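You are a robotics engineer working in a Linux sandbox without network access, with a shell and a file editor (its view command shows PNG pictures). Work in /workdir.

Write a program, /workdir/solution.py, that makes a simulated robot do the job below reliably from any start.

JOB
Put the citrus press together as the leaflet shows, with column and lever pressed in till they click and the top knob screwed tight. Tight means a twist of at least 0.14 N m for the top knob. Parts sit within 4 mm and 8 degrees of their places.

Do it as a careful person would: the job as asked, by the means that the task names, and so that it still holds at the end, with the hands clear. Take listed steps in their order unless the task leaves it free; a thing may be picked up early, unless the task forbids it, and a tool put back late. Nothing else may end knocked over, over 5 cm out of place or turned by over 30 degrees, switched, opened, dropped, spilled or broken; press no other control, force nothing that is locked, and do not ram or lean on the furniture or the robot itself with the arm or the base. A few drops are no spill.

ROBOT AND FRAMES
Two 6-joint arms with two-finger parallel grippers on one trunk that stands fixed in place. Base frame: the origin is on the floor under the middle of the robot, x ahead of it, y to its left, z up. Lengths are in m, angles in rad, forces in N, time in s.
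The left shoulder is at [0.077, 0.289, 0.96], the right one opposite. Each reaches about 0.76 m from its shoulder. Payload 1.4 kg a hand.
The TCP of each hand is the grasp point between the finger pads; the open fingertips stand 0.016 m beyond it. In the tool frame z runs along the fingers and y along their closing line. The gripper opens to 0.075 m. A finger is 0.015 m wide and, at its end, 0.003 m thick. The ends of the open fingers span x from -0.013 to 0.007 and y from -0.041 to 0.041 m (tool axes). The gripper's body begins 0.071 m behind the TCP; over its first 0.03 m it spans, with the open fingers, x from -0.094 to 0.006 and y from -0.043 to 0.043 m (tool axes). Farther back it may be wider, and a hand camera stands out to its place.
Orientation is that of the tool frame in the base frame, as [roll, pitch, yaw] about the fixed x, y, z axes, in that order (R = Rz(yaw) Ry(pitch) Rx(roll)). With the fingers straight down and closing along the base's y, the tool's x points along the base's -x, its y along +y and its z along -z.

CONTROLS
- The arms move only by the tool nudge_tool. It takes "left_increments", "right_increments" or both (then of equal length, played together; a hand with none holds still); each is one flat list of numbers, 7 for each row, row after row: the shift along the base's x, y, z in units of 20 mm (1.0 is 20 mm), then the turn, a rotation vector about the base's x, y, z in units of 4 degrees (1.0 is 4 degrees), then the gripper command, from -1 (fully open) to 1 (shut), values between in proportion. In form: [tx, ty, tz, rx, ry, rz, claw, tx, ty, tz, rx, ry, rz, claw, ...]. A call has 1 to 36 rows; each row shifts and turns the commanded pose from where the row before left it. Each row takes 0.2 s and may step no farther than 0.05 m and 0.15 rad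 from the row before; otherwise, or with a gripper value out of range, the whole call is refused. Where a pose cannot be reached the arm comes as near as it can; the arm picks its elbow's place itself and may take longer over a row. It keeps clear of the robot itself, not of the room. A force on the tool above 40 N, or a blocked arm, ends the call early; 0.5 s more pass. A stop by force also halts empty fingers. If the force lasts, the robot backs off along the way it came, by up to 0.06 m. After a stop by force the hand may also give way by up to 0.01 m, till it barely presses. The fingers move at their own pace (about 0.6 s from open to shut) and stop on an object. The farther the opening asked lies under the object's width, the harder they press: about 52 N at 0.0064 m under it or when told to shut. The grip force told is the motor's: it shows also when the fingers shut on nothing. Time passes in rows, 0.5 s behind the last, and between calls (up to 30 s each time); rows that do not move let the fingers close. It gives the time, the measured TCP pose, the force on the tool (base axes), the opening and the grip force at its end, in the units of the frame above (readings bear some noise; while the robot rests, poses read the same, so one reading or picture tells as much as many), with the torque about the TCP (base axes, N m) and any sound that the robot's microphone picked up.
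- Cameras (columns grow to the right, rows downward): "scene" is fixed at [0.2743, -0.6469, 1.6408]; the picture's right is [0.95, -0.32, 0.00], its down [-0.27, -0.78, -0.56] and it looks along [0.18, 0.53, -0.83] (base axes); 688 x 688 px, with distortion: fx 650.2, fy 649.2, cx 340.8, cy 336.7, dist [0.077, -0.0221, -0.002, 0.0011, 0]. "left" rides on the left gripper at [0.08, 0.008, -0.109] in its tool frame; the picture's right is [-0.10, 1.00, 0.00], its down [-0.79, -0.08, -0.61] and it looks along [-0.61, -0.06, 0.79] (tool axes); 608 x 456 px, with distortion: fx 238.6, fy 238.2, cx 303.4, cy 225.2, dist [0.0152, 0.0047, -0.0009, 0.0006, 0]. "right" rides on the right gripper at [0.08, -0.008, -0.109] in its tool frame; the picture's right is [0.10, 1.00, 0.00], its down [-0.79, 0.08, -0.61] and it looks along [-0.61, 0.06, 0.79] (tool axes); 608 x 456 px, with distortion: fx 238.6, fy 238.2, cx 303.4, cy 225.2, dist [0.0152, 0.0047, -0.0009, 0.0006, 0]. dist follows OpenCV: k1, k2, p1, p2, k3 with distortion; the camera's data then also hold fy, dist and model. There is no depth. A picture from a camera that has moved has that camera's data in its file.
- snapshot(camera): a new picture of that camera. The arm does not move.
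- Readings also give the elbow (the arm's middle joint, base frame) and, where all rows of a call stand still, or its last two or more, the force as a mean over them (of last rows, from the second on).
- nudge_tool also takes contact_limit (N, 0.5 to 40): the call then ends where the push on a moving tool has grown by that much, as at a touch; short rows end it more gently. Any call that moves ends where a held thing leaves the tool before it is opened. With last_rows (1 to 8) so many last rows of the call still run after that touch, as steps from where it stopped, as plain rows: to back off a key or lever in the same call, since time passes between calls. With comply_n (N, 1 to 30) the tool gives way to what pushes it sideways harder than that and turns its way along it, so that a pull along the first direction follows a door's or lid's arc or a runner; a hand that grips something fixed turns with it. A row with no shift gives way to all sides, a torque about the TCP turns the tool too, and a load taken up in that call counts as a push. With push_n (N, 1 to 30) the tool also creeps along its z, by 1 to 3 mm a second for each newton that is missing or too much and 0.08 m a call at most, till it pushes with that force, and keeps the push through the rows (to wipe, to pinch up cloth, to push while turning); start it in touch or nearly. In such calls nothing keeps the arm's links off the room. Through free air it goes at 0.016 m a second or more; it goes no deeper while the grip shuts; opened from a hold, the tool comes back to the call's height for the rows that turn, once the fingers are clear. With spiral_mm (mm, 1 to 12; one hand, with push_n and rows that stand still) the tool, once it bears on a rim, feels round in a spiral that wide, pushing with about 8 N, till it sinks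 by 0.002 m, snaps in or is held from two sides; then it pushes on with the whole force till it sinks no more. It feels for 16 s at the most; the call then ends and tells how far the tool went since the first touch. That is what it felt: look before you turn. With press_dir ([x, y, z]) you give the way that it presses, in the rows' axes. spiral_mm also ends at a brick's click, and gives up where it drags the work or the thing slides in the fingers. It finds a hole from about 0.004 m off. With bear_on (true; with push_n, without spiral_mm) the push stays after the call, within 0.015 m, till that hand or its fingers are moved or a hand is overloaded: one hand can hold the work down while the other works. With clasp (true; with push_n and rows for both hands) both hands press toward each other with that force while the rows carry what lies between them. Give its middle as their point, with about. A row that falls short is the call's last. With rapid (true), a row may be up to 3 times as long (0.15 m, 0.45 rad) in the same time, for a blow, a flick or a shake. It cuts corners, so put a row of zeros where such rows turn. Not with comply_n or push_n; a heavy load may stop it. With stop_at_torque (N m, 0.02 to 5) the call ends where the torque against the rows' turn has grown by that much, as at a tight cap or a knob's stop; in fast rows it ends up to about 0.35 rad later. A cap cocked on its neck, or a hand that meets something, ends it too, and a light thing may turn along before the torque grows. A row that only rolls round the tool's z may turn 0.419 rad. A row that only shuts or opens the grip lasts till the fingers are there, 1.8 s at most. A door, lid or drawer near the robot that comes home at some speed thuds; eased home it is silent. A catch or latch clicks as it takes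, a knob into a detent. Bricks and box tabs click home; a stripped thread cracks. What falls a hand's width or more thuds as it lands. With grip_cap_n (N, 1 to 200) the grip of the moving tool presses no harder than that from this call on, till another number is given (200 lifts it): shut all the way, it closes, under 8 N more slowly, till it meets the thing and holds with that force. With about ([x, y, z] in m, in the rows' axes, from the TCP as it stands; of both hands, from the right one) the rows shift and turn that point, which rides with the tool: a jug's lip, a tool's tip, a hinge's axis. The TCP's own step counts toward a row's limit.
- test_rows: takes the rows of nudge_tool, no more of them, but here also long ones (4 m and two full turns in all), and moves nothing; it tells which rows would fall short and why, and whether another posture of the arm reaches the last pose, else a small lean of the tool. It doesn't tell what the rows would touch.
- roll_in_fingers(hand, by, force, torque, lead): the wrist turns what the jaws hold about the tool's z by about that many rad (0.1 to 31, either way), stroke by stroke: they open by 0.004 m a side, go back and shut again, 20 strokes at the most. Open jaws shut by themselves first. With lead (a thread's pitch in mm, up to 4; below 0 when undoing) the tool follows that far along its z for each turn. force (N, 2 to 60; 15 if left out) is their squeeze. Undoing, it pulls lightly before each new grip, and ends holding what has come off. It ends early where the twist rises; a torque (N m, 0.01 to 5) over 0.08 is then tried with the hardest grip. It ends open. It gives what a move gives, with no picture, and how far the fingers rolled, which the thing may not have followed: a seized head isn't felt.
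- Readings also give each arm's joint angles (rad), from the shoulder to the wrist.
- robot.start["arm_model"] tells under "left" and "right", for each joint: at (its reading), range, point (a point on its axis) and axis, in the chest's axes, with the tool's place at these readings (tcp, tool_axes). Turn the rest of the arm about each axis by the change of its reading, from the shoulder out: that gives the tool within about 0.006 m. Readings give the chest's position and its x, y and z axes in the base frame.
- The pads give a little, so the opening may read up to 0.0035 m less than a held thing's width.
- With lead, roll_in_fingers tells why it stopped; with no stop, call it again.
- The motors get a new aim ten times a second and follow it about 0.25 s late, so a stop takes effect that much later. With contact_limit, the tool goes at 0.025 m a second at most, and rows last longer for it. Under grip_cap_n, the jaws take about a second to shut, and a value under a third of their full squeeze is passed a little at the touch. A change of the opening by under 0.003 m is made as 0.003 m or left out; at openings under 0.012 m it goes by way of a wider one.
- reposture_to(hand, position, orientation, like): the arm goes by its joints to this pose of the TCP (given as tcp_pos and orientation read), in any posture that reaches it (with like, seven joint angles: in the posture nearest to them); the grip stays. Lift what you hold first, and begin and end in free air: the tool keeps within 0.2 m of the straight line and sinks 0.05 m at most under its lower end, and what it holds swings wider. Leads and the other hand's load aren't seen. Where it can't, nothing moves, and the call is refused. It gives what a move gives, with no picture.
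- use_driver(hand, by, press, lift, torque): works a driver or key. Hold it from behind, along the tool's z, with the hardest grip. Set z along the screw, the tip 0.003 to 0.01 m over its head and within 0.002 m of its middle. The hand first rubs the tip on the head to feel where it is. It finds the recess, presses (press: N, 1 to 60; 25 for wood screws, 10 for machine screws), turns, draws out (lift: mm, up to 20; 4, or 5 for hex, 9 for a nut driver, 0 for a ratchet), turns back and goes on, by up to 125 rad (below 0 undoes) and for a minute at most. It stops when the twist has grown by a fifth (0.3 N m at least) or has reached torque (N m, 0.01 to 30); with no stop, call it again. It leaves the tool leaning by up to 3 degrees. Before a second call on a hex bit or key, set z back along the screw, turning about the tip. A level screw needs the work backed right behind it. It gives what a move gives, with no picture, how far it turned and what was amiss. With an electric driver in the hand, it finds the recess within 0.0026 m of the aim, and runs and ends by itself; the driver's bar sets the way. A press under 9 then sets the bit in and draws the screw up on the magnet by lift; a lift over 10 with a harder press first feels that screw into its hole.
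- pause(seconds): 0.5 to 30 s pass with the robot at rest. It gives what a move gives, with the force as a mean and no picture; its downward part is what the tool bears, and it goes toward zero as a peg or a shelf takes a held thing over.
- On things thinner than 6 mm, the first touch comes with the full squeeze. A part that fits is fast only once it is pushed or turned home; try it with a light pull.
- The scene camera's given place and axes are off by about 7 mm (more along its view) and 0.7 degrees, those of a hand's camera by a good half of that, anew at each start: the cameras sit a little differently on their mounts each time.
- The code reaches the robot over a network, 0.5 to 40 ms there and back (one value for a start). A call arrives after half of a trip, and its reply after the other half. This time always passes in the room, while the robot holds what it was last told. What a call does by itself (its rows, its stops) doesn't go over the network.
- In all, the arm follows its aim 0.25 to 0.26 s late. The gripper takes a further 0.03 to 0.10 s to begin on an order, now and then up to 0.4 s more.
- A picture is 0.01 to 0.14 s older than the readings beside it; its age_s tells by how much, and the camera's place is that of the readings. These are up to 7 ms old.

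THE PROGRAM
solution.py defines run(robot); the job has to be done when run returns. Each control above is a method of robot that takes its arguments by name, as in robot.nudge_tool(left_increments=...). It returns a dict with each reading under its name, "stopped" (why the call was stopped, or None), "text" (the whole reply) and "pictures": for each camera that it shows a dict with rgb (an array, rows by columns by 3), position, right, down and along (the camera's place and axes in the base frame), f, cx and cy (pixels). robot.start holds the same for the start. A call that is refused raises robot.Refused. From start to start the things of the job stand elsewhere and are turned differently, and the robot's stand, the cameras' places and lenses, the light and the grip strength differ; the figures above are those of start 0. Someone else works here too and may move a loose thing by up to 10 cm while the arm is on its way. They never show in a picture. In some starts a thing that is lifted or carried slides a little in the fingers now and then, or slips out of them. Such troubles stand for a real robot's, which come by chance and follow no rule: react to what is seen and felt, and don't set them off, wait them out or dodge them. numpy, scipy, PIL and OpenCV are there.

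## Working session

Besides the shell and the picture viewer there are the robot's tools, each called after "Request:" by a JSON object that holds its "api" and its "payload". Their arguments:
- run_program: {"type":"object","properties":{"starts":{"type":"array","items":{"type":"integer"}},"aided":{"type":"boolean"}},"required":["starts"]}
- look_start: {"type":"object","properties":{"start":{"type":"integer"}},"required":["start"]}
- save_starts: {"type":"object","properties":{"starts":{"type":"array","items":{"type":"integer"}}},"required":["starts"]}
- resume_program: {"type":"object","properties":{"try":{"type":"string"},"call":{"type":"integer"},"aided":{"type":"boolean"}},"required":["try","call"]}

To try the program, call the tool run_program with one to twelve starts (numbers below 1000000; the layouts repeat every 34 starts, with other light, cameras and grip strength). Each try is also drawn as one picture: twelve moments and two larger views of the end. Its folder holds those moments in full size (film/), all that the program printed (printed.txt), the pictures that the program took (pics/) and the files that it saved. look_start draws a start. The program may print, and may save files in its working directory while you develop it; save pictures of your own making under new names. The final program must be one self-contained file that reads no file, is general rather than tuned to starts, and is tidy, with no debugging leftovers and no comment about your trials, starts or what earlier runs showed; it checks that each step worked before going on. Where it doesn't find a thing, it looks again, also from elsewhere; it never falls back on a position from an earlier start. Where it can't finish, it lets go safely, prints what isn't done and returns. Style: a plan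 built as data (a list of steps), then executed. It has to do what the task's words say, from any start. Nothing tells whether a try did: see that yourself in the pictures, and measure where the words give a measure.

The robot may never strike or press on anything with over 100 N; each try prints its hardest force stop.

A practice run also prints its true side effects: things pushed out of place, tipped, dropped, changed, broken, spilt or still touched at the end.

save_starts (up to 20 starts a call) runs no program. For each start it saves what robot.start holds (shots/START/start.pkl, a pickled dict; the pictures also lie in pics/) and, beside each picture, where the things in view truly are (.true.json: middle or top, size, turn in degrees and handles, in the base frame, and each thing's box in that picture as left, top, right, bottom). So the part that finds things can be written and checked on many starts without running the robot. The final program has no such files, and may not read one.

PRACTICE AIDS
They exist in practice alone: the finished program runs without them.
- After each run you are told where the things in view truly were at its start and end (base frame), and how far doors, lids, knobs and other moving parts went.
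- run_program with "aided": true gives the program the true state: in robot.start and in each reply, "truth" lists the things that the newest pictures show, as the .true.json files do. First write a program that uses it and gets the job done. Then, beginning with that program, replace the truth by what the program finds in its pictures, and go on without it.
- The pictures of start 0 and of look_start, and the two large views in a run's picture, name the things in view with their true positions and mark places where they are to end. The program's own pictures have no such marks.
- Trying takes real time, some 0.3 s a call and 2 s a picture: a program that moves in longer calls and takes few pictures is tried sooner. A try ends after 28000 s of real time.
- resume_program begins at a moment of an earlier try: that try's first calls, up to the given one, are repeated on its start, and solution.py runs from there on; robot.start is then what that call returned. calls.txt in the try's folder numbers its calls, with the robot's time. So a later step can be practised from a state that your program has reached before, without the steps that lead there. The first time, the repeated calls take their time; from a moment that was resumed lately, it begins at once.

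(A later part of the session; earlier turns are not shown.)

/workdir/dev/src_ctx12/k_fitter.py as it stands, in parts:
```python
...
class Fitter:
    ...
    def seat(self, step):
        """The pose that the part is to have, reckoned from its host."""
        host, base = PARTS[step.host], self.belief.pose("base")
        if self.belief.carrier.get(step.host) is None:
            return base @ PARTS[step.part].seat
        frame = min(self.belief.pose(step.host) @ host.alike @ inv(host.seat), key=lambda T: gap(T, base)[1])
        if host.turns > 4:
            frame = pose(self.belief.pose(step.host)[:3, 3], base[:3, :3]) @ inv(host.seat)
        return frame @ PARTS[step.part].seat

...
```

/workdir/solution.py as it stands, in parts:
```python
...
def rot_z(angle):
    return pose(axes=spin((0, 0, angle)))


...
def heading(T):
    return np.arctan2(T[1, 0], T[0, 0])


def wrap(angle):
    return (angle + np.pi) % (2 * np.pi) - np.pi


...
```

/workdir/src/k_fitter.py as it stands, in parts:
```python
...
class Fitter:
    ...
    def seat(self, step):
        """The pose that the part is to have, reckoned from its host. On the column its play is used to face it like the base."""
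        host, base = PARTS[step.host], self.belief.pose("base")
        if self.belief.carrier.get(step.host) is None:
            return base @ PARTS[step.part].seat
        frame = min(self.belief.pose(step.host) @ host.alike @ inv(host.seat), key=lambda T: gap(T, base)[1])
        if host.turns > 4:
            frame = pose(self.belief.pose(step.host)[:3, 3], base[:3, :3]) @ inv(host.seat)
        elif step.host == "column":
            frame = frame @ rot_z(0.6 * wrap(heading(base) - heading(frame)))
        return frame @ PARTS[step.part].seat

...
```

```bash
cd /workdir && cp -r src dev/src_ctx13 && python - <<'E'
p='src/k_fitter.py'
s=open(p).read()
s=s.replace('''reckoned from its host. On the column its play is used to face it like the base."""''','''reckoned from its host."""''')
s=s.replace('''        elif step.host == "column":
            frame = frame @ rot_z(0.6 * wrap(heading(base) - heading(frame)))
''','')
open(p,'w').write(s)
E
cat dev/build.py; ls dev/stop dev/cp; cat dev/cp; python dev/build.py; wc solution.py; sed -n 1,700p solution.py
```

```text
# usage: build.py [dev files...]  -> solution.py
import sys,glob,hashlib,os,subprocess
src=''.join(open(f).read() for f in sorted(glob.glob('/workdir/src/*.py')))
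if len(sys.argv)>1:
    key=open('/workdir/dev/gkey').read().strip(); f=f'/workdir/dev/gr_{key}.pkl'
    if not os.path.exists(f): subprocess.run(['python','-c','import sys;sys.path.insert(0,"/workdir/dev");from lib import *;cached()'])
    src+=f'\n_GRASPS={f!r}\n'+''.join(open('/workdir/dev/'+f+'.py').read() for f in sys.argv[1:])
else:
    import re
    src=re.sub(r'(?m)^ *(log|self\.trace)\(.*\n','',src).replace('    def trace(self, step, level):\n        pass\n\n','')
open('/workdir/solution.py','w').write(src); compile(src,'s','exec'); print(len(src.splitlines()),'lines')
dev/cp
058_start1014 40
2682 lines
  2682  16388 139641 solution.py
import itertools
from contextlib import suppress
from dataclasses import dataclass, replace
from functools import cached_property, lru_cache

import cv2
import numpy as np
from scipy import ndimage
from scipy.spatial import ConvexHull
from scipy.spatial.transform import Rotation

MM = 1e-3
DEG = np.pi / 180
UP = np.array([0.0, 0.0, 1.0])
HANDS = ("left", "right")
TABLE_TOP = 0.74
TABLE_MIDDLE = np.array([(0.25, -0.68), (0.8, 0.42)])


# ---------------------------------------------------------------- poses

def spin(vector):
    return cv2.Rodrigues(np.asarray(vector, float))[0]


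def turn_of(matrix):
    return Rotation.from_matrix(matrix).as_rotvec()


def pose(place=(0, 0, 0), axes=None):
    out = np.eye(4)
    out[:3, 3] = place
    if axes is not None:
        out[:3, :3] = axes
    return out


def rot_x(angle):
    return pose(axes=spin((angle, 0, 0)))


def rot_y(angle):
    return pose(axes=spin((0, angle, 0)))


def rot_z(angle):
    return pose(axes=spin((0, 0, angle)))


def shift(x=0.0, y=0.0, z=0.0):
    return pose((x, y, z))


def inv(T):
    return pose(-T[:3, :3].T @ T[:3, 3], T[:3, :3].T)


def carry(T, points):
    return np.asarray(points) @ T[:3, :3].T + T[:3, 3]


def nudged(T, twist):
    """T shifted by twist[:3] and turned about its own origin by twist[3:], both in the outer axes."""
    return pose(T[:3, 3] + twist[:3], spin(twist[3:]) @ T[:3, :3])


def twist_between(A, B):
    return np.r_[B[:3, 3] - A[:3, 3], turn_of(B[:3, :3] @ A[:3, :3].T)]


def gap(A, B):
    twist = twist_between(A, B)
    return np.linalg.norm(twist[:3]), np.linalg.norm(twist[3:])


def heading(T):
    return np.arctan2(T[1, 0], T[0, 0])


def wrap(angle):
    return (angle + np.pi) % (2 * np.pi) - np.pi


def skew(v):
    return np.array([[0, -v[2], v[1]], [v[2], 0, -v[0]], [-v[1], v[0], 0]])


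def unit(v):
    return v / (np.linalg.norm(v, axis=-1, keepdims=True) + 1e-15)


# ---------------------------------------------------------------- meshes (built in mm)

def oblong(half_x, half_y, radius, z, x=0.0, y=0.0, facets=3):
    quarter = np.linspace(0, np.pi / 2, facets + 1)
    ring = [(x + sx * (half_x - radius) + radius * np.cos(a), y + sy * (half_y - radius) + radius * np.sin(a), z)
            for k, (sx, sy) in enumerate(((1, 1), (-1, 1), (-1, -1), (1, -1))) for a in quarter + k * np.pi / 2]
    return np.array(ring)


def lathe(profile, x=0.0, y=0.0, facets=36):
    a = np.arange(facets) * 2 * np.pi / facets
    return [np.c_[x + r * np.cos(a), y + r * np.sin(a), np.full(facets, float(z))] for r, z in profile]


def wire(radius, gauge, turns, low, high):
    around, run = np.arange(8) * np.pi / 4, np.linspace(0, 1, int(20 * turns) + 1)
    out = radius + gauge * np.cos(around)
    return [np.c_[out * np.cos(a), out * np.sin(a), z - gauge * np.sin(around)]
            for a, z in zip(run * turns * 2 * np.pi, low + run * (high - low))]


def bevelled(half_x, half_y, radius, low, high, bevel, x=0.0, y=0.0, facets=3, foot=None):
    """The rings of a block's outer wall, from the bottom up, with rounded upper and lower edges."""
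    foot = bevel if foot is None else foot
    a = np.array([0, 0.5, 1]) * np.pi / 2
    steps = [(foot * (1 - np.sin(t)), low + foot * (1 - np.cos(t))) for t in a] if foot else [(0, low)]
    steps += [(bevel * (1 - np.cos(t)), high - bevel * (1 - np.sin(t))) for t in a]
    return [oblong(half_x - d, half_y - d, max(radius - d, 0.3), z, x, y, facets) for d, z in steps]


def capped(rings):
    return [0 * rings[0] + rings[0].mean(0)] + rings + [0 * rings[-1] + rings[-1].mean(0)]


def sleeve(half, bore, radius, low, high, bevel, foot=None, half_y=None):
    hole = [oblong(bore, bore, 0, z) for z in (high, low)]
    return hole[1:] + bevelled(half, half_y or half, radius, low, high, bevel, foot=foot) + hole


class Mesh:
    """Closed surfaces, each lofted through a list of rings. The coarser their grain, the longer a stretch makes an edge;
    a fold shows as a line where its cosine is under `fold`."""

    def __init__(self, *lofts, grain=1, fold=0.62):
        self.grain, points, faces = grain, [], []
        for rings in lofts:
            n, first = len(rings[0]), sum(map(len, points))
            k = np.arange(n)
            for i in range(len(rings) - 1):
                a, b = first + i * n + k, first + i * n + (k + 1) % n
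                faces += [np.c_[a, b, b + n], np.c_[a, b + n, a + n]]
            points += list(rings)
        self.points = np.vstack(points) * MM
        _, index, back = np.unique(np.round(self.points, 7) + 0.0, axis=0, return_index=True, return_inverse=True)
        faces = index[back.ravel()][np.vstack(faces)]
        corners = self.points[faces]
        normals = np.cross(corners[:, 1] - corners[:, 0], corners[:, 2] - corners[:, 0])
        area = np.linalg.norm(normals, axis=1)
        keep = area > 1e-11
        self.faces, self.normals, self.area = faces[keep], unit(normals[keep]), area[keep] / 2
        sides = np.sort(self.faces[:, [0, 1, 1, 2, 2, 0]].reshape(-1, 2), axis=1)
        order = np.lexsort(sides.T)
        twin = np.flatnonzero((sides[order][1:] == sides[order][:-1]).all(1))
        beside = np.c_[order[twin], order[twin + 1]] // 3
        bend = (self.normals[beside[:, 0]] * self.normals[beside[:, 1]]).sum(1)
        bent = bend < 0.99995
        self.edges, self.beside, self.crease = sides[order[twin]][bent], beside[bent], bend[bent] < fold
        self.low, self.high = self.points.min(0), self.points.max(0)
        self.centre = (self.low + self.high) / 2
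        self.radius = np.linalg.norm(self.points - self.centre, axis=1).max()

    def facing(self, eye):
        return ((eye - self.points[self.faces[:, 0]]) * self.normals).sum(1) > 0

    def contour(self, eye):
        """The edges that draw a line as seen from the eye: outlines and sharp creases."""
        front = self.facing(eye)[self.beside]
        return self.edges[(front[:, 0] != front[:, 1]) | (front[:, 0] & self.crease)]

    def hides(self, eye, points, slack=0.6 * MM):
        """Which of the points lie behind this mesh as seen from the eye."""
        rays = points - eye
        length = np.linalg.norm(rays, axis=1)
        rays = rays / length[:, None]
        near = np.linalg.norm(np.cross(rays, self.centre - eye), axis=1) < self.radius
        hidden = np.zeros(len(points), bool)
        front = self.facing(eye)
        if near.any() and front.any():
            corners = self.points[self.faces[front]] - eye
            inside = np.ones((near.sum(), front.sum()), bool)
            for i in range(3):
                inside &= rays[near] @ unit(np.cross(corners[:, i], corners[:, (i + 1) % 3])).T < -1e-7
            ray, face = np.nonzero(inside)
            ray, normals = np.flatnonzero(near)[ray], self.normals[front][face]
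            reach = (corners[face, 0] * normals).sum(1) / (rays[ray] * normals).sum(1)
            hidden[ray[(reach > 0) & (reach < length[ray] - slack)]] = True
        return hidden


class Solid:
    """The distance from a body given by lofts of level rings, looked up in a grid."""

    def __init__(self, lofts, cell=1.0, margin=16.0):
        corners = np.vstack([ring for rings in lofts for ring in rings])
        low, high = corners.min(0) - margin, corners.max(0) + margin
        shape = np.ceil((high - low) / cell).astype(int) + 1
        squares, levels = np.zeros(shape[[2, 0, 1]], np.float32), np.arange(shape[2], dtype=np.float32)
        for z, square in zip(low[2] + levels * cell + 0.013, squares):
            filled = np.zeros(shape[:2], np.uint8)
            for rings in lofts:
                layer = np.zeros_like(filled)
                for a, b in zip(rings, rings[1:]):
                    if (a[0, 2] < z) != (b[0, 2] < z):
                        cut = a + (b - a) * (z - a[0, 2]) / (b[0, 2] - a[0, 2])
                        outline = np.round(((cut - low)[:, 1::-1] * 3 / cell + 1) * 16).astype(np.int32)
                        layer ^= cv2.fillPoly(np.zeros(3 * shape[:2], np.uint8), [outline], 1, shift=4)[1::3, 1::3]
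                filled |= layer
            square[:] = cv2.distanceTransform(1 - filled, cv2.DIST_L2, cv2.DIST_MASK_PRECISE) ** 2 if filled.any() else np.inf
        self.grid, self.low, self.cell = np.zeros(shape, np.float16), low * MM, cell * MM
        for level in range(shape[2]):
            self.grid[..., level] = (np.sqrt((squares + ((levels - level) ** 2)[:, None, None]).min(0)) - 0.5) * self.cell

    def distance(self, points):
        cells = np.float32(points - self.low) / np.float32(self.cell)
        inside = np.clip(cells, 0, np.float32(self.grid.shape) - 1)
        i, j, k = np.moveaxis((inside + 0.5).astype(np.int16), -1, 0)
        return self.grid[i, j, k] + 0.8 * self.cell * np.linalg.norm(cells - inside, axis=-1)


# ---------------------------------------------------------------- pictures

ORANGE, RED, BLACK, GREY, PAPER, NOT_WOOD = range(6)
SPREADS = (1, 2, 3, 5)


def ramp(value, low, high):
    return np.clip((value - low) / (high - low), 0, 1)


class View:
    """One picture with its lens, and the maps drawn from it; they are kept as small whole numbers."""

    TONE, LIGHT, TINT = np.float32(1 / 4096), np.float32(1 / 60000), np.float32(1 / 255)

    def __init__(self, camera, picture):
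        self.camera = camera
        rgb = np.asarray(picture["rgb"], np.float32)
        self.height, self.width = rgb.shape[:2]
        self.focal = np.array([picture["f"], picture.get("fy", picture["f"])])
        self.middle = np.array([picture["cx"], picture["cy"]])
        self.lens = np.asarray(picture.get("dist", np.zeros(5)), float)
        u, _, vt = np.linalg.svd(np.array([picture[k] for k in ("right", "down", "along")]).T)
        self.told = pose(picture["position"], u @ vt)
        self.pose = self.told
        self.blocked, self.posture = np.full((self.height, self.width), 9.0, np.float16), None
        r, g, b = np.moveaxis(np.log(rgb + 22), 2, 0)
        chroma = cv2.GaussianBlur(np.dstack([2.2 * (r - g), 1.2 * (g - b)]), (0, 0), 0.8)
        self.tones = (np.dstack([cv2.GaussianBlur(0.4 * r + 0.45 * g + 0.15 * b, (0, 0), 0.55), chroma]) / self.TONE).astype(np.int16)
        self.light = (cv2.GaussianBlur(((rgb + 14) / 269) ** 2.4, (0, 0), 0.55) / self.LIGHT).astype(np.uint16)

    def pixels(self, local):
        depth = np.maximum(local[..., 2], 0.01)
        x, y = local[..., 0] / depth, local[..., 1] / depth
        k1, k2, p1, p2, k3 = self.lens
        r2 = np.minimum(x * x + y * y, 2.8 if self.camera != "scene" else 1.0)
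        gain = 1 + r2 * (k1 + r2 * (k2 + r2 * k3))
        bent = np.stack([x * gain + 2 * p1 * x * y + p2 * (r2 + 2 * x * x),
                         y * gain + p1 * (r2 + 2 * y * y) + 2 * p2 * x * y], -1)
        return bent * self.focal + self.middle

    def project(self, points):
        return self.pixels(carry(inv(self.pose), points))

    def depth(self, points):
        return (points - self.pose[:3, 3]) @ self.pose[:3, 2]

    def on_table(self, stride):
        """Where the rays of a grid of pixels meet the level of the table top."""
        grid = np.dstack(np.meshgrid(np.arange(0, self.width, stride), np.arange(0, self.height, stride))).astype(float)
        flat = (grid - self.middle) / self.focal
        for _ in range(3):
            flat -= (self.pixels(np.dstack([flat, np.ones(flat.shape[:2])])) - grid) / self.focal
        rays = flat @ self.pose[:3, :2].T + self.pose[:3, 2]
        return self.pose[:2, 3] + rays[..., :2] * (TABLE_TOP - self.pose[2, 3]) / np.minimum(rays[..., 2:], -0.01)

    def cells(self, pixels):
        return np.moveaxis(np.round(np.clip(pixels, 0, np.float32([self.width - 1, self.height - 1]))).astype(np.int32), -1, 0)

    def shows(self, points, border=3):
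        pixels, depth = self.project(points), self.depth(points)
        u, v = self.cells(pixels)
        inside = ((pixels >= border) & (pixels < [self.width - border, self.height - border])).all(-1)
        return inside & (depth > 0.02) & (depth < self.blocked[v, u])

    def block(self, pieces, balls):
        """Note how far one sees at each pixel before the robot's own meshes and balls are in the way."""
        patches = []
        for mesh, T in pieces:
            corners = carry(T, mesh.points)[mesh.faces]
            depth = self.depth(corners)
            ahead = depth.max(1) > 0.012
            patches += zip(depth[ahead].min(1), self.project(corners[ahead]))
        around = np.arange(12) * np.pi / 6
        for centre, radius in zip(*balls):
            ray = unit(centre - self.pose[:3, 3])
            side = unit(np.cross(ray, self.pose[:3, 1] + 0.01))
            if self.depth(centre) > radius:
                rim = centre + 1.1 * radius * (np.outer(np.cos(around), side) + np.outer(np.sin(around), np.cross(ray, side)))
                patches.append((self.depth(centre) - radius, self.project(rim)))
        blocked = np.full((self.height, self.width), 9.0, np.float32)
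        for depth, outline in sorted(patches, key=lambda patch: -patch[0]):
            cv2.fillConvexPoly(blocked, np.round(np.clip(outline, -3000, 3000)).astype(np.int32), float(depth))
        self.blocked = cv2.erode(blocked, cv2.getStructuringElement(cv2.MORPH_ELLIPSE, (7, 7))).astype(np.float16)

    @cached_property
    def tints(self):
        """How far each pixel belongs to each colour class, judged against the wood around it."""
        spots, tones, free = self.on_table(3), self.tones * self.TONE, self.blocked > 8
        sample = tones[::3, ::3][((spots > TABLE_MIDDLE[0]) & (spots < TABLE_MIDDLE[1])).all(2) & free[::3, ::3]]
        sample = sample[(sample[:, 1] > 0.12) & (sample[:, 1] < 0.75) & (sample[:, 2] > 0.15)]
        if len(sample) < 55:
            return None
        wood = np.median(sample, 0)
        for width in (0.2, 0.15, 0.15):
            like = np.exp(-0.5 * (((sample - wood) / [2 * width, width, width]) ** 2).sum(1))
            wood = like @ sample / like.sum()
        for reach in (40, 14):
            like = np.exp(-0.5 * (((tones - np.float32(wood)) / np.float32([0.22, 0.09, 0.09])) ** 2).sum(2)) * free
            wood = ((cv2.GaussianBlur(tones * like[..., None], (0, 0), reach) + 0.02 * np.float32(wood))
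< truncated lines 336-428 >
......, :-2], slope[..., 1:-1], slope[..., 2:]
    peak = (mid >= left) & (mid >= right)
    places = np.arange(-3, 4) + np.where(peak, 0.5 * (left - right) / np.minimum(left - 2 * mid + right, -1e-12), 9)
    place = np.take_along_axis(places, abs(places).argmin(-1)[..., None], -1)[..., 0]
    return near + np.where(peak.any(-1), place, np.sign(right - left)[..., 3])


class Trace:
    def __init__(self, **columns):
        self.__dict__.update(columns)

    def __len__(self):
        return len(self.points)

    def only(self, keep):
        return Trace(**{name: column[keep] for name, column in self.__dict__.items()})


def matched(offsets, clear, width):
    """For each point the likeliest offset and its weight, for a model that is right to within the width."""
    vote = clear * np.exp(-0.5 * (offsets / width) ** 2)
    best = vote.argmax(1)[:, None]
    return np.take_along_axis(offsets, best, 1)[:, 0], vote.max(1) / (vote.sum(1) + 0.12)


def lever_arm(offset):
    """Turns a twist about one point into the same twist about a point at this offset from it."""
    return np.block([[np.eye(3), -skew(offset)], [np.zeros((3, 3)), np.eye(3)]])


def spread_of(shifts, turns):
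    return np.diag(np.r_[np.broadcast_to(shifts, 3) * MM, np.broadcast_to(turns, 3) * DEG] ** 2)


class Fit:
    """The twist that lays a mesh's lines onto a picture's edges, given where the mesh is expected and how surely."""

    def __init__(self, view, mesh, T, doubt, covers=()):
        self.view, self.mesh, self.expected, self.doubt, self.covers = view, mesh, T, doubt, covers
        self.twist, self.left, self.support, self.surprise, self.seen = np.zeros(6), doubt, 0.0, 0.0, 0
        self.prior = np.linalg.inv(doubt)
        self.trace = view.trace(mesh, T, covers)
        if len(self.trace) < 12:
            return
        self.seen = len(self.trace)
        pixels, normals, motion = view.place(self.trace, T)
        across = np.einsum("ni,nij->nj", normals, motion)
        blur = np.sqrt(np.percentile(np.einsum("ni,ij,nj->n", across, doubt, across), 85))
        starts = self.guesses(pixels, normals, motion, blur) if blur > 1.3 else [self.twist]
        tries = [self.refined(twist, self.trace, (2.0, 1.2, 0.8)) for twist in starts]
        twist = max(tries, key=lambda one: one[2] - self.penalty(one[0]))[0]
        self.trace = view.trace(mesh, nudged(T, twist), covers, 2.5)
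        self.seen = len(self.trace)
        if self.seen >= 12:
            self.twist, self.left, self.support = self.refined(twist, self.trace, (1.2, 0.9, 0.8, 0.8))
            self.surprise = np.sqrt(self.twist @ self.prior @ self.twist)

    @property
    def pose(self):
        return nudged(self.expected, self.twist)

    def penalty(self, twists):
        return 0.006 * np.einsum("...i,ij,...j->...", twists, self.prior, twists)

    def guesses(self, pixels, normals, motion, blur):
        """A few twists to start from, found by drawing ever closer round the best of many."""
        chance = np.random.default_rng(0)
        some = slice(None, None, 1 + len(pixels) // 150)
        root = np.linalg.cholesky(self.doubt)
        kept, scale = np.zeros((1, 6)), 1.5
        while True:
            count = 4000 if blur * scale > 12 else 900
            twists = np.vstack([kept, kept[chance.integers(len(kept), size=count)] + scale * chance.normal(size=(count, 6)) @ root.T])
            moved = np.float32(pixels[some]) + np.einsum("nij,kj->kni", np.float32(motion[some]), np.float32(twists))
            spread = max(k for k in SPREADS if k <= max(blur * scale / 3.5, 1))
            order = np.argsort(self.penalty(twists) - self.view.strength(moved, normals[some], spread).mean(1))[:250]
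            chosen = [order[0]]
            for k in order:
                apart = np.sqrt((((moved[chosen] - moved[k]) * normals[some]).sum(2) ** 2).mean(1))
                if apart.min() > 0.9 * spread and len(chosen) < 8:
                    chosen.append(k)
            kept, scale = twists[chosen], scale / 2.6
            if blur * scale < 1.2:
                return [np.zeros(6), *kept[:4]]

    def refined(self, twist, trace, widths):
        centre = carry(self.expected, trace.points.mean(0))
        away = centre - self.view.pose[:3, 3]
        floor = spread_of(0.1 + 0.4 * np.linalg.norm(away), 0.15)
        floor[:3, :3] += np.outer(away, away) * 0.004 ** 2
        back = lever_arm(self.expected[:3, 3] - centre)
        for width in widths:
            pixels, normals, motion = self.view.place(trace, nudged(self.expected, twist))
            offsets, clear = self.view.crossings(pixels, normals, int(2 * width + 1.5), self.mesh.grain)
            miss, weight = matched(offsets, clear, width)
            rows = np.einsum("ni,nij->nj", normals, motion)
            weighted = rows.T * weight / (1.5 * max(width, 1) ** 2)
            soften = np.linalg.inv(np.eye(6) + weighted @ rows @ back @ floor @ back.T)
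            left = np.linalg.inv(self.prior + soften @ weighted @ rows)
            twist = left @ soften @ weighted @ (miss + rows @ twist)
        return twist, (left + left.T) / 2, (clear * np.exp(-0.5 * (offsets / 0.9) ** 2)).max(1).mean()


# ---------------------------------------------------------------- the gripper as the cameras see it

def finger_loft(side, carries_slide, opening=0.0):
    """One finger in the tool frame; its sections are z, inner y, outer y and rear x."""
    root = [(-67.5, 5.2, 22.8, -85), (-48.9, 3.7, 22.8, -75)] if carries_slide else [
        (-60.5, 5.2, 25, -85), (-52.3, 5.1, 24.9, -75)]
    rings = []
    for z, inner, outer, rear in root + [(-30, 1.63, 15.35, -45.3), (-10.6, 0.53, 7.28, -28.9), (16, -0.36, 2.6, -5.2)]:
        ring = np.array([(6.8, inner, z), (6.8, outer, z), (rear, outer if z < -55 else inner + 2.6, z), (rear, inner, z)])
        rings.append(((ring + (0, opening / 2, 0)) * [1, side, 1])[::side])
    return capped(rings)


@lru_cache(None)
def gripper_meshes(hand, opening):
    """The fingers at an opening in mm, and the rest of the gripper."""
    side = 1 if hand == "left" else -1
    blocks = [(8, 19.9, -1.4, side * (opening / 2 - 14.9), -75.5, -62.4), (40, 40.2, -41.2, 2.9 * side, -110, -68.9),
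              (48, 48, -46, 0, -105, -72)]
    return (Mesh(*(finger_loft(s, s == side, opening) for s in (-1, 1))),
            Mesh(*(capped([oblong(hx, hy, 0, z, x, y, facets=1) for z in heights]) for hx, hy, x, y, *heights in blocks)))


# ---------------------------------------------------------------- the arms' geometry

SHOULDER = {"left": np.array([0.06, 0.3, 0.96]), "right": np.array([0.06, -0.3, 0.96])}
UPPER_ARM, FOREARM, FOREARM_BEND, WRIST = 0.264, np.hypot(0.245, 0.06), np.arctan2(0.245, 0.06), 0.074
FLANGE = np.array([0.044, 0.0, 0.1663])
JOINT_LOW = np.array([-2.0, -1.2, 0.46, -1.536, -1.536, -2.059])
JOINT_HIGH = np.array([2.0, 2.059, 3.054, 1.536, 1.536, 2.059])
LENS = np.array([0.08, 0.0, -0.109])
FULL_OPEN = 0.075
STRETCHED = 0.8


def turning(axis, angle):
    c, s = np.cos(angle), np.sin(angle)
    out = np.zeros(np.shape(angle) + (3, 3))
    i, j = (axis + 1) % 3, (axis + 2) % 3
    out[..., axis, axis], out[..., i, i], out[..., j, j], out[..., j, i], out[..., i, j] = 1, c, c, s, -s
    return out


def skeleton(hand, q):
    """For joint angles of any batch shape: the places of shoulder, elbow and wrist joints, two link axes and the tool."""
    q = np.moveaxis(np.asarray(q, float), -1, 0)
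    swing = turning(2, q[0])
    fore = q[1] + q[2] - np.pi / 2
    pitched = swing @ turning(1, fore + q[3])

    def leaning(angle):
        return swing[..., 0] * np.sin(angle)[..., None] + UP * np.cos(angle)[..., None]

    shoulder = SHOULDER[hand] + 0.02 * swing[..., 0]
    elbow = shoulder + UPPER_ARM * leaning(q[1])
    wrist = elbow + FOREARM * leaning(fore + FOREARM_BEND)
    knuckle = wrist + WRIST * pitched[..., 0]
    tool = np.zeros(q.shape[1:] + (4, 4))
    tool[..., :3, :3] = pitched @ turning(2, q[4]) @ turning(0, q[5]) @ turning(1, np.pi / 2)
    tool[..., :3, 3], tool[..., 3, 3] = knuckle + tool[..., :3, :3] @ FLANGE, 1
    return shoulder, elbow, wrist, knuckle, leaning(fore), pitched[..., 2], tool


def forward(hand, q):
    return skeleton(hand, q)[-1]


def backward(hand, tool):
    """The joint angles for tool poses of any batch shape; NaN where the arm is too short."""
    axes = tool[..., :3, :3]
    x, y, z = np.moveaxis(tool[..., :3, 3] - axes @ FLANGE - SHOULDER[hand], -1, 0)
    swing = np.arctan2(y, x)
    local = turning(2, -swing) @ axes
    yaw = np.arcsin(np.clip(local[..., 1, 2], -1, 1))
    pitch = np.arctan2(-local[..., 2, 2], local[..., 0, 2])
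    roll = np.arctan2(local[..., 1, 0], local[..., 1, 1])
    out, up = np.hypot(x, y) - 0.02 - WRIST * np.cos(pitch), z + WRIST * np.sin(pitch)
    cosine = (out * out + up * up - UPPER_ARM ** 2 - FOREARM ** 2) / (2 * UPPER_ARM * FOREARM)
    bend = np.arccos(np.where(abs(cosine) <= 1, cosine, np.nan))
    lift = np.arctan2(out, up) - np.arctan2(FOREARM * np.sin(bend), UPPER_ARM + FOREARM * np.cos(bend))
    elbow = bend - FOREARM_BEND + np.pi / 2
    return np.stack([swing, lift, elbow, wrap(pitch - lift - elbow + np.pi / 2), yaw, roll], -1)


def leeway(q):
    """How far the tightest joint is from its stop; negative where the pose can't be taken."""
    return np.nan_to_num(np.minimum(q - JOINT_LOW, JOINT_HIGH - q).min(-1), nan=-1.0)


def jacobian(hand, q):
    tools = forward(hand, q + np.vstack([np.zeros(6), np.eye(6) * 1e-5]))
    return np.array([twist_between(tools[0], T) for T in tools[1:]]).T / 1e-5


def aimed(azimuth, tilt):
    """Tool axes with the fingers down, leaning out by the tilt toward the azimuth; the camera is on the near side."""
    return turning(2, azimuth) @ turning(1, -np.asarray(tilt)) * [-1, 1, -1]


def placed(tool, points):
    """Points given in the tool frame, for tool poses of any batch shape."""
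    return points @ np.swapaxes(tool[..., :3, :3], -1, -2) + tool[..., None, :3, 3]


def link_balls(hand, q):
    """Balls that cover the links from the shoulder to the gripper's motor: centres and radii."""
    shoulder, elbow, wrist, knuckle, fore, yaw_axis, tool = skeleton(hand, q)
    crook = elbow + 0.055 * fore
    balls = [(shoulder + (elbow - shoulder) * u, 0.045) for u in np.linspace(0, 1, 7)]
    balls += [(crook + (wrist - crook) * u, 0.04) for u in np.linspace(0, 1, 7)]
    balls += [(knuckle + yaw_axis * d, 0.039) for d in (0.0, 0.035, 0.07)] + [((wrist + knuckle) / 2 + yaw_axis * 0.035, 0.042)]
    balls += [(knuckle + tool[..., :3, 2] * d, 0.037) for d in (0.025, 0.05)]
    return np.stack([c for c, _ in balls], -2), np.array([r for _, r in balls])


def holding_torques(hand, q, load):
    """What gravity asks of the joints, with a load in kg at the fingers."""
    shoulder, elbow, wrist, knuckle, _, yaw_axis, tool = skeleton(hand, q)
    pitch_axis = turning(2, q[..., 0])[..., 1]
    masses = [(1.3, (shoulder + elbow) / 2), (1.0, (elbow + wrist) / 2), (0.5, (wrist + knuckle) / 2),
              (0.9, knuckle + 0.056 * tool[..., :3, 2]), (load, tool[..., :3, 3])]
    torques = [sum(m * (np.cross(at - joint, -9.81 * UP) * axis).sum(-1) for m, at in masses[i:]) for i, (joint, axis)
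               in enumerate([(shoulder, pitch_axis), (elbow, pitch_axis), (wrist, pitch_axis), (knuckle, yaw_axis)])]
    return np.stack([0 * torques[0], *torques, 0 * torques[0]], -1)


def nominal_mount(hand):
    side = 1 if hand == "left" else -1
    along = unit(np.array([-0.6093, -0.0598 * side, 0.7907]))
    down = unit(np.cross(along, (-0.0976 * side, 0.9952, 0)))
    return pose(LENS + (0, 0.008 * side, 0), np.c_[np.cross(down, along), down, along])


def finger_outline(z):
    """At a depth along the fingers (mm): the rear edge's x, and how far the inner and outer faces stand off."""
    depths = (-67, -49, -42, -30, -11, 16)
    return (np.interp(z, depths, values) for values in
            ((-93, -93, -70, -49, -27.6, -5.4), (5.2, 4.2, 3.5, 2.3, 0.5, 0), (25, 24, 20.4, 15.3, 7.3, 2.6)))


def finger_points(depths):
    points = []
    for z in depths:
        rear, inner, outer = finger_outline(z)
        for u in np.linspace(0, 1, 4 if z > 8 else 6 if z > -8 else 8):
            points += [(6.8 + u * (rear - 6.8), y, z) for y in (inner, outer + u * (inner + 2.6 - outer))]
    return np.array(points) * MM


@lru_cache(None)
def gripper_balls(opening, fine):
    """Points on the fingers, the gripper's body, its slides and its camera in the tool frame, and a radius for each."""
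    finger = finger_points((16, 12.5, 9, 5, 1, -3, -8, -13, -19, -26, -34, -42, -49, -60) if fine else (16, 2, -25, -49))
    finger = (finger if fine else finger[np.r_[0:2, 6:10, 18:22, 34:38, 50:52]]) + (0, opening / 2, 0)
    wide = max(0.043, opening / 2 + 0.025)
    body = [(x, y, -0.071) for x in np.linspace(-0.094, 0.006, 11 if fine else 3) for y in np.linspace(-0.043, 0.043, 11 if fine else 7)]
    body += [(x, y, z) for x in (-0.094, -0.044, 0.006) for y in (-wide, -0.02, 0, 0.02, wide) for z in (-0.075, -0.101)[:1 + fine]]
    body += [(x, y, -0.062) for x in (-0.094, -0.079, -0.009, 0.006) for y in np.linspace(-0.5, 0.5, 9 * fine) * opening]
    mount = nominal_mount("left")
    camera = carry(mount, list(itertools.product((-0.011, 0.011), (-0.011, 0.011), (-0.025, -0.003))))
    camera = np.vstack([camera, camera * (1, -1, 1)])
    bar = [(x, 0, -0.124) for x in np.linspace(0, 0.085, 7)]
    points = np.vstack([finger, finger * (1, -1, 1), body, camera, bar])
    return points, np.r_[np.zeros(len(points) - 23), np.full(16, 0.003), np.full(7, 0.009)]


# ---------------------------------------------------------------- the parts (in mm; z up as mounted, y from cup to column)

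class Pinch:
    """Two opposite faces to take a part by: the closing line's turn about z, their middle, distance and extent."""

    def __init__(self, width, heights, across=0.0, at=(0, 0), turn=0.0, cost=0.0):
        self.width, self.heights, self.across, self.cost = width * MM, heights, across, cost
        self.frame = shift(at[0] * MM, at[1] * MM) @ rot_z(turn * DEG - np.pi / 2)

    def grasps(self, part):
        """Tool poses in the part's frame, and for each a cost that grows as the hold gets weaker."""
        low, high = self.heights
        patch = np.array([(x, z) for x in np.linspace(-self.across, self.across, 1 + int(self.across))
                          for z in np.linspace(low, high, 1 + int((high - low) / 1.5))])
        spots = np.array([(x, z) for x in np.arange(-self.across - 14, self.across + 14.1, 2)
                          for z in np.arange(low - 10, high + 14.1, max(2, (high - low) / 20))])
        weight_at = carry(inv(self.frame), part.balance)[[0, 2]] / MM
        pulls = [(0, 0)] + [(k * np.cos(a), k * np.sin(a)) for a in np.arange(8) * np.pi / 4 for k in (0.02, 0.12)]
        tools, costs = [], []ls: cannot access 'dev/stop': No such file or directory
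```

```bash
cd /workdir && sed -n 334,430p solution.py
```

```text
            for outline in np.round(np.clip(self.project(corners[self.depth(corners).min(1) > 0.012]), -3000, 3000)):
                cv2.fillConvexPoly(covered, outline.astype(np.int32), 1)
        return cv2.dilate(covered, np.ones((5, 5), np.uint8)) == 0

    @cached_property
    def edge_maps(self):
        """By spread: how clearly an edge runs that near each pixel, for eight directions of its normal. The wide ones are halved."""
        gx, gy = (cv2.Sobel(self.tones, cv2.CV_32F, *d) * self.TONE / 8 for d in ((1, 0), (0, 1)))
        xx, xy, yy = (cv2.GaussianBlur((a * b).sum(2), (0, 0), 0.6) for a, b in ((gx, gx), (gx, gy), (gy, gy)))
        size = np.sqrt((xx - yy) ** 2 + 4 * xy * xy) + 1e-9
        clear = size / (size + 0.035 ** 2) * size / (xx + yy + 1e-9)
        sharp = [(255 * clear * np.maximum(((xx - yy) * np.cos(a) + 2 * xy * np.sin(a)) / size, 0) ** 2).astype(np.uint8)
                 for a in np.arange(8, dtype=np.float32) * np.pi / 4]
        maps = {}
        for spread in SPREADS:
            disc, stride = cv2.getStructuringElement(cv2.MORPH_ELLIPSE, (2 * spread + 1,) * 2), min(spread, 2)
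            maps[spread] = np.stack([cv2.GaussianBlur(cv2.dilate(m, disc), (0, 0), 0.7 * spread)[::stride, ::stride] for m in sharp])
        return maps

    def trace(self, mesh, T, covers=(), spacing=3.0):
        """Points along the lines that the mesh at pose T draws in this picture, as a Trace."""
        eye = carry(inv(T), self.pose[:3, 3])
        edges = mesh.contour(eye)
        ends = self.project(carry(T, mesh.points[edges]))
        length = np.minimum(np.linalg.norm(ends[:, 1] - ends[:, 0], axis=1), 900) + 1e-9
        total = np.cumsum(length)
        run = np.arange(spacing / 2, total[-1] if len(total) else 0, spacing)
        which = np.searchsorted(total, run)
        part = 1 - (total[which] - run) / length[which]
        edges = edges[which]
        a, b = mesh.points[edges[:, 0]], mesh.points[edges[:, 1]]
        trace = Trace(points=a + (b - a) * part[:, None], along=unit(b - a), edges=edges, part=part)
        world = carry(T, trace.points)
        keep = self.shows(world)
        for cover, at in [(mesh, T), *covers]:
            if keep.any():
                back = inv(at)
                keep[keep] = ~cover.hides(carry(back, self.pose[:3, 3]), carry(back, world[keep]))
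        return trace.only(keep)

    def place(self, trace, T):
        """A trace's pixels and edge normals, and how the pixels move with a twist of the mesh about T's origin."""
        world = carry(T, trace.points)
        local = carry(inv(self.pose), world)
        pixels = self.pixels(local)
        slope = np.stack([(self.pixels(local + d) - pixels) / 1e-5 for d in self.pose[:3, :3] * 1e-5], -1)
        along = unit(np.einsum("nij,nj->ni", slope, trace.along @ T[:3, :3].T))
        return pixels, along[:, ::-1] * [1, -1], np.dstack([slope, np.cross((world - T[:3, 3])[:, None], slope)])

    def strength(self, pixels, normals, spread):
        """How clearly an edge with the given normal runs within the spread of each pixel."""
        bins = np.round(np.arctan2(normals[..., 1], normals[..., 0]) * 8 / np.pi).astype(int) % 8
        u, v = self.cells(pixels + 0.5 * (spread > 1)) // min(spread, 2)
        return self.edge_maps[spread][bins, v, u] / 255

    def crossings(self, pixels, normals, reach, width=1):
        """The edges met along each normal, in a band of some width: their offsets in pixels and their clearness (four each)."""
        steps = np.arange(-reach - 2.5, reach + 2.6, 0.5)
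        line = pixels[:, None] + steps[:, None] * normals[:, None]
        along = (normals[:, ::-1] * [1, -1])[:, None]
        band, light = (np.array([cv2.remap(layer, (line + 1.2 * k * along).astype(np.float32), None, cv2.INTER_CUBIC,
                                           borderMode=cv2.BORDER_REPLICATE) for k in range(-width, width + 1)]) * scale
                       for layer, scale in ((self.tones, self.TONE), (self.light, self.LIGHT)))
        mean, light = band.mean(0)[:, 3:-3], light.mean(0)
        rise = np.linalg.norm(mean[:, 2:] - mean[:, :-2], axis=2)
        slant = np.linalg.norm(band[-width:].mean(0) - band[:width].mean(0), axis=2)[:, 5:-5] / (1.2 * width + 1.2)
        mid = rise[:, 1:-1]
        clear = mid ** 2 / (mid ** 2 + 0.04 ** 2) * np.exp(-3 * (slant / (mid + 1e-6)) ** 2) * np.minimum(mid / 0.25, 1) ** 0.3
        clear *= (mid > rise[:, :-2]) & (mid >= rise[:, 2:]) & (mid > 0.015)
        best = np.argsort(-clear, axis=1)[:, :4]
        clear = np.take_along_axis(clear, best, 1)
        return np.where(clear > 0, steps[0] + 0.5 * steepest(light, best + 5), 0), clear


def steepest(light, near):
    """Where profiles of linear light are steepest near the given samples. A lens blurs in linear light, so edges lie there."""
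    rows, window = np.arange(len(light))[:, None, None], near[..., None] + np.arange(-4, 5)
    slope = light[rows, window + 1] - light[rows, window - 1]
    slope = (slope * (slope[:, :, 4] / (light[rows[..., 0], near] + 0.01) ** 2)[:, :, None]).sum(-1)
    left, mid, right = slope[..., :-2], slope[..., 1:-1], slope[..., 2:]
    peak = (mid >= left) & (mid >= right)
    places = np.arange(-3, 4) + np.where(peak, 0.5 * (left - right) / np.minimum(left - 2 * mid + right, -1e-12), 9)
    place = np.take_along_axis(places, abs(places).argmin(-1)[..., None], -1)[..., 0]
    return near + np.where(peak.any(-1), place, np.sign(right - left)[..., 3])


class Trace:
    def __init__(self, **columns):
        self.__dict__.update(columns)

    def __len__(self):
        return len(self.points)

    def only(self, keep):
        return Trace(**{name: column[keep] for name, column in self.__dict__.items()})
```

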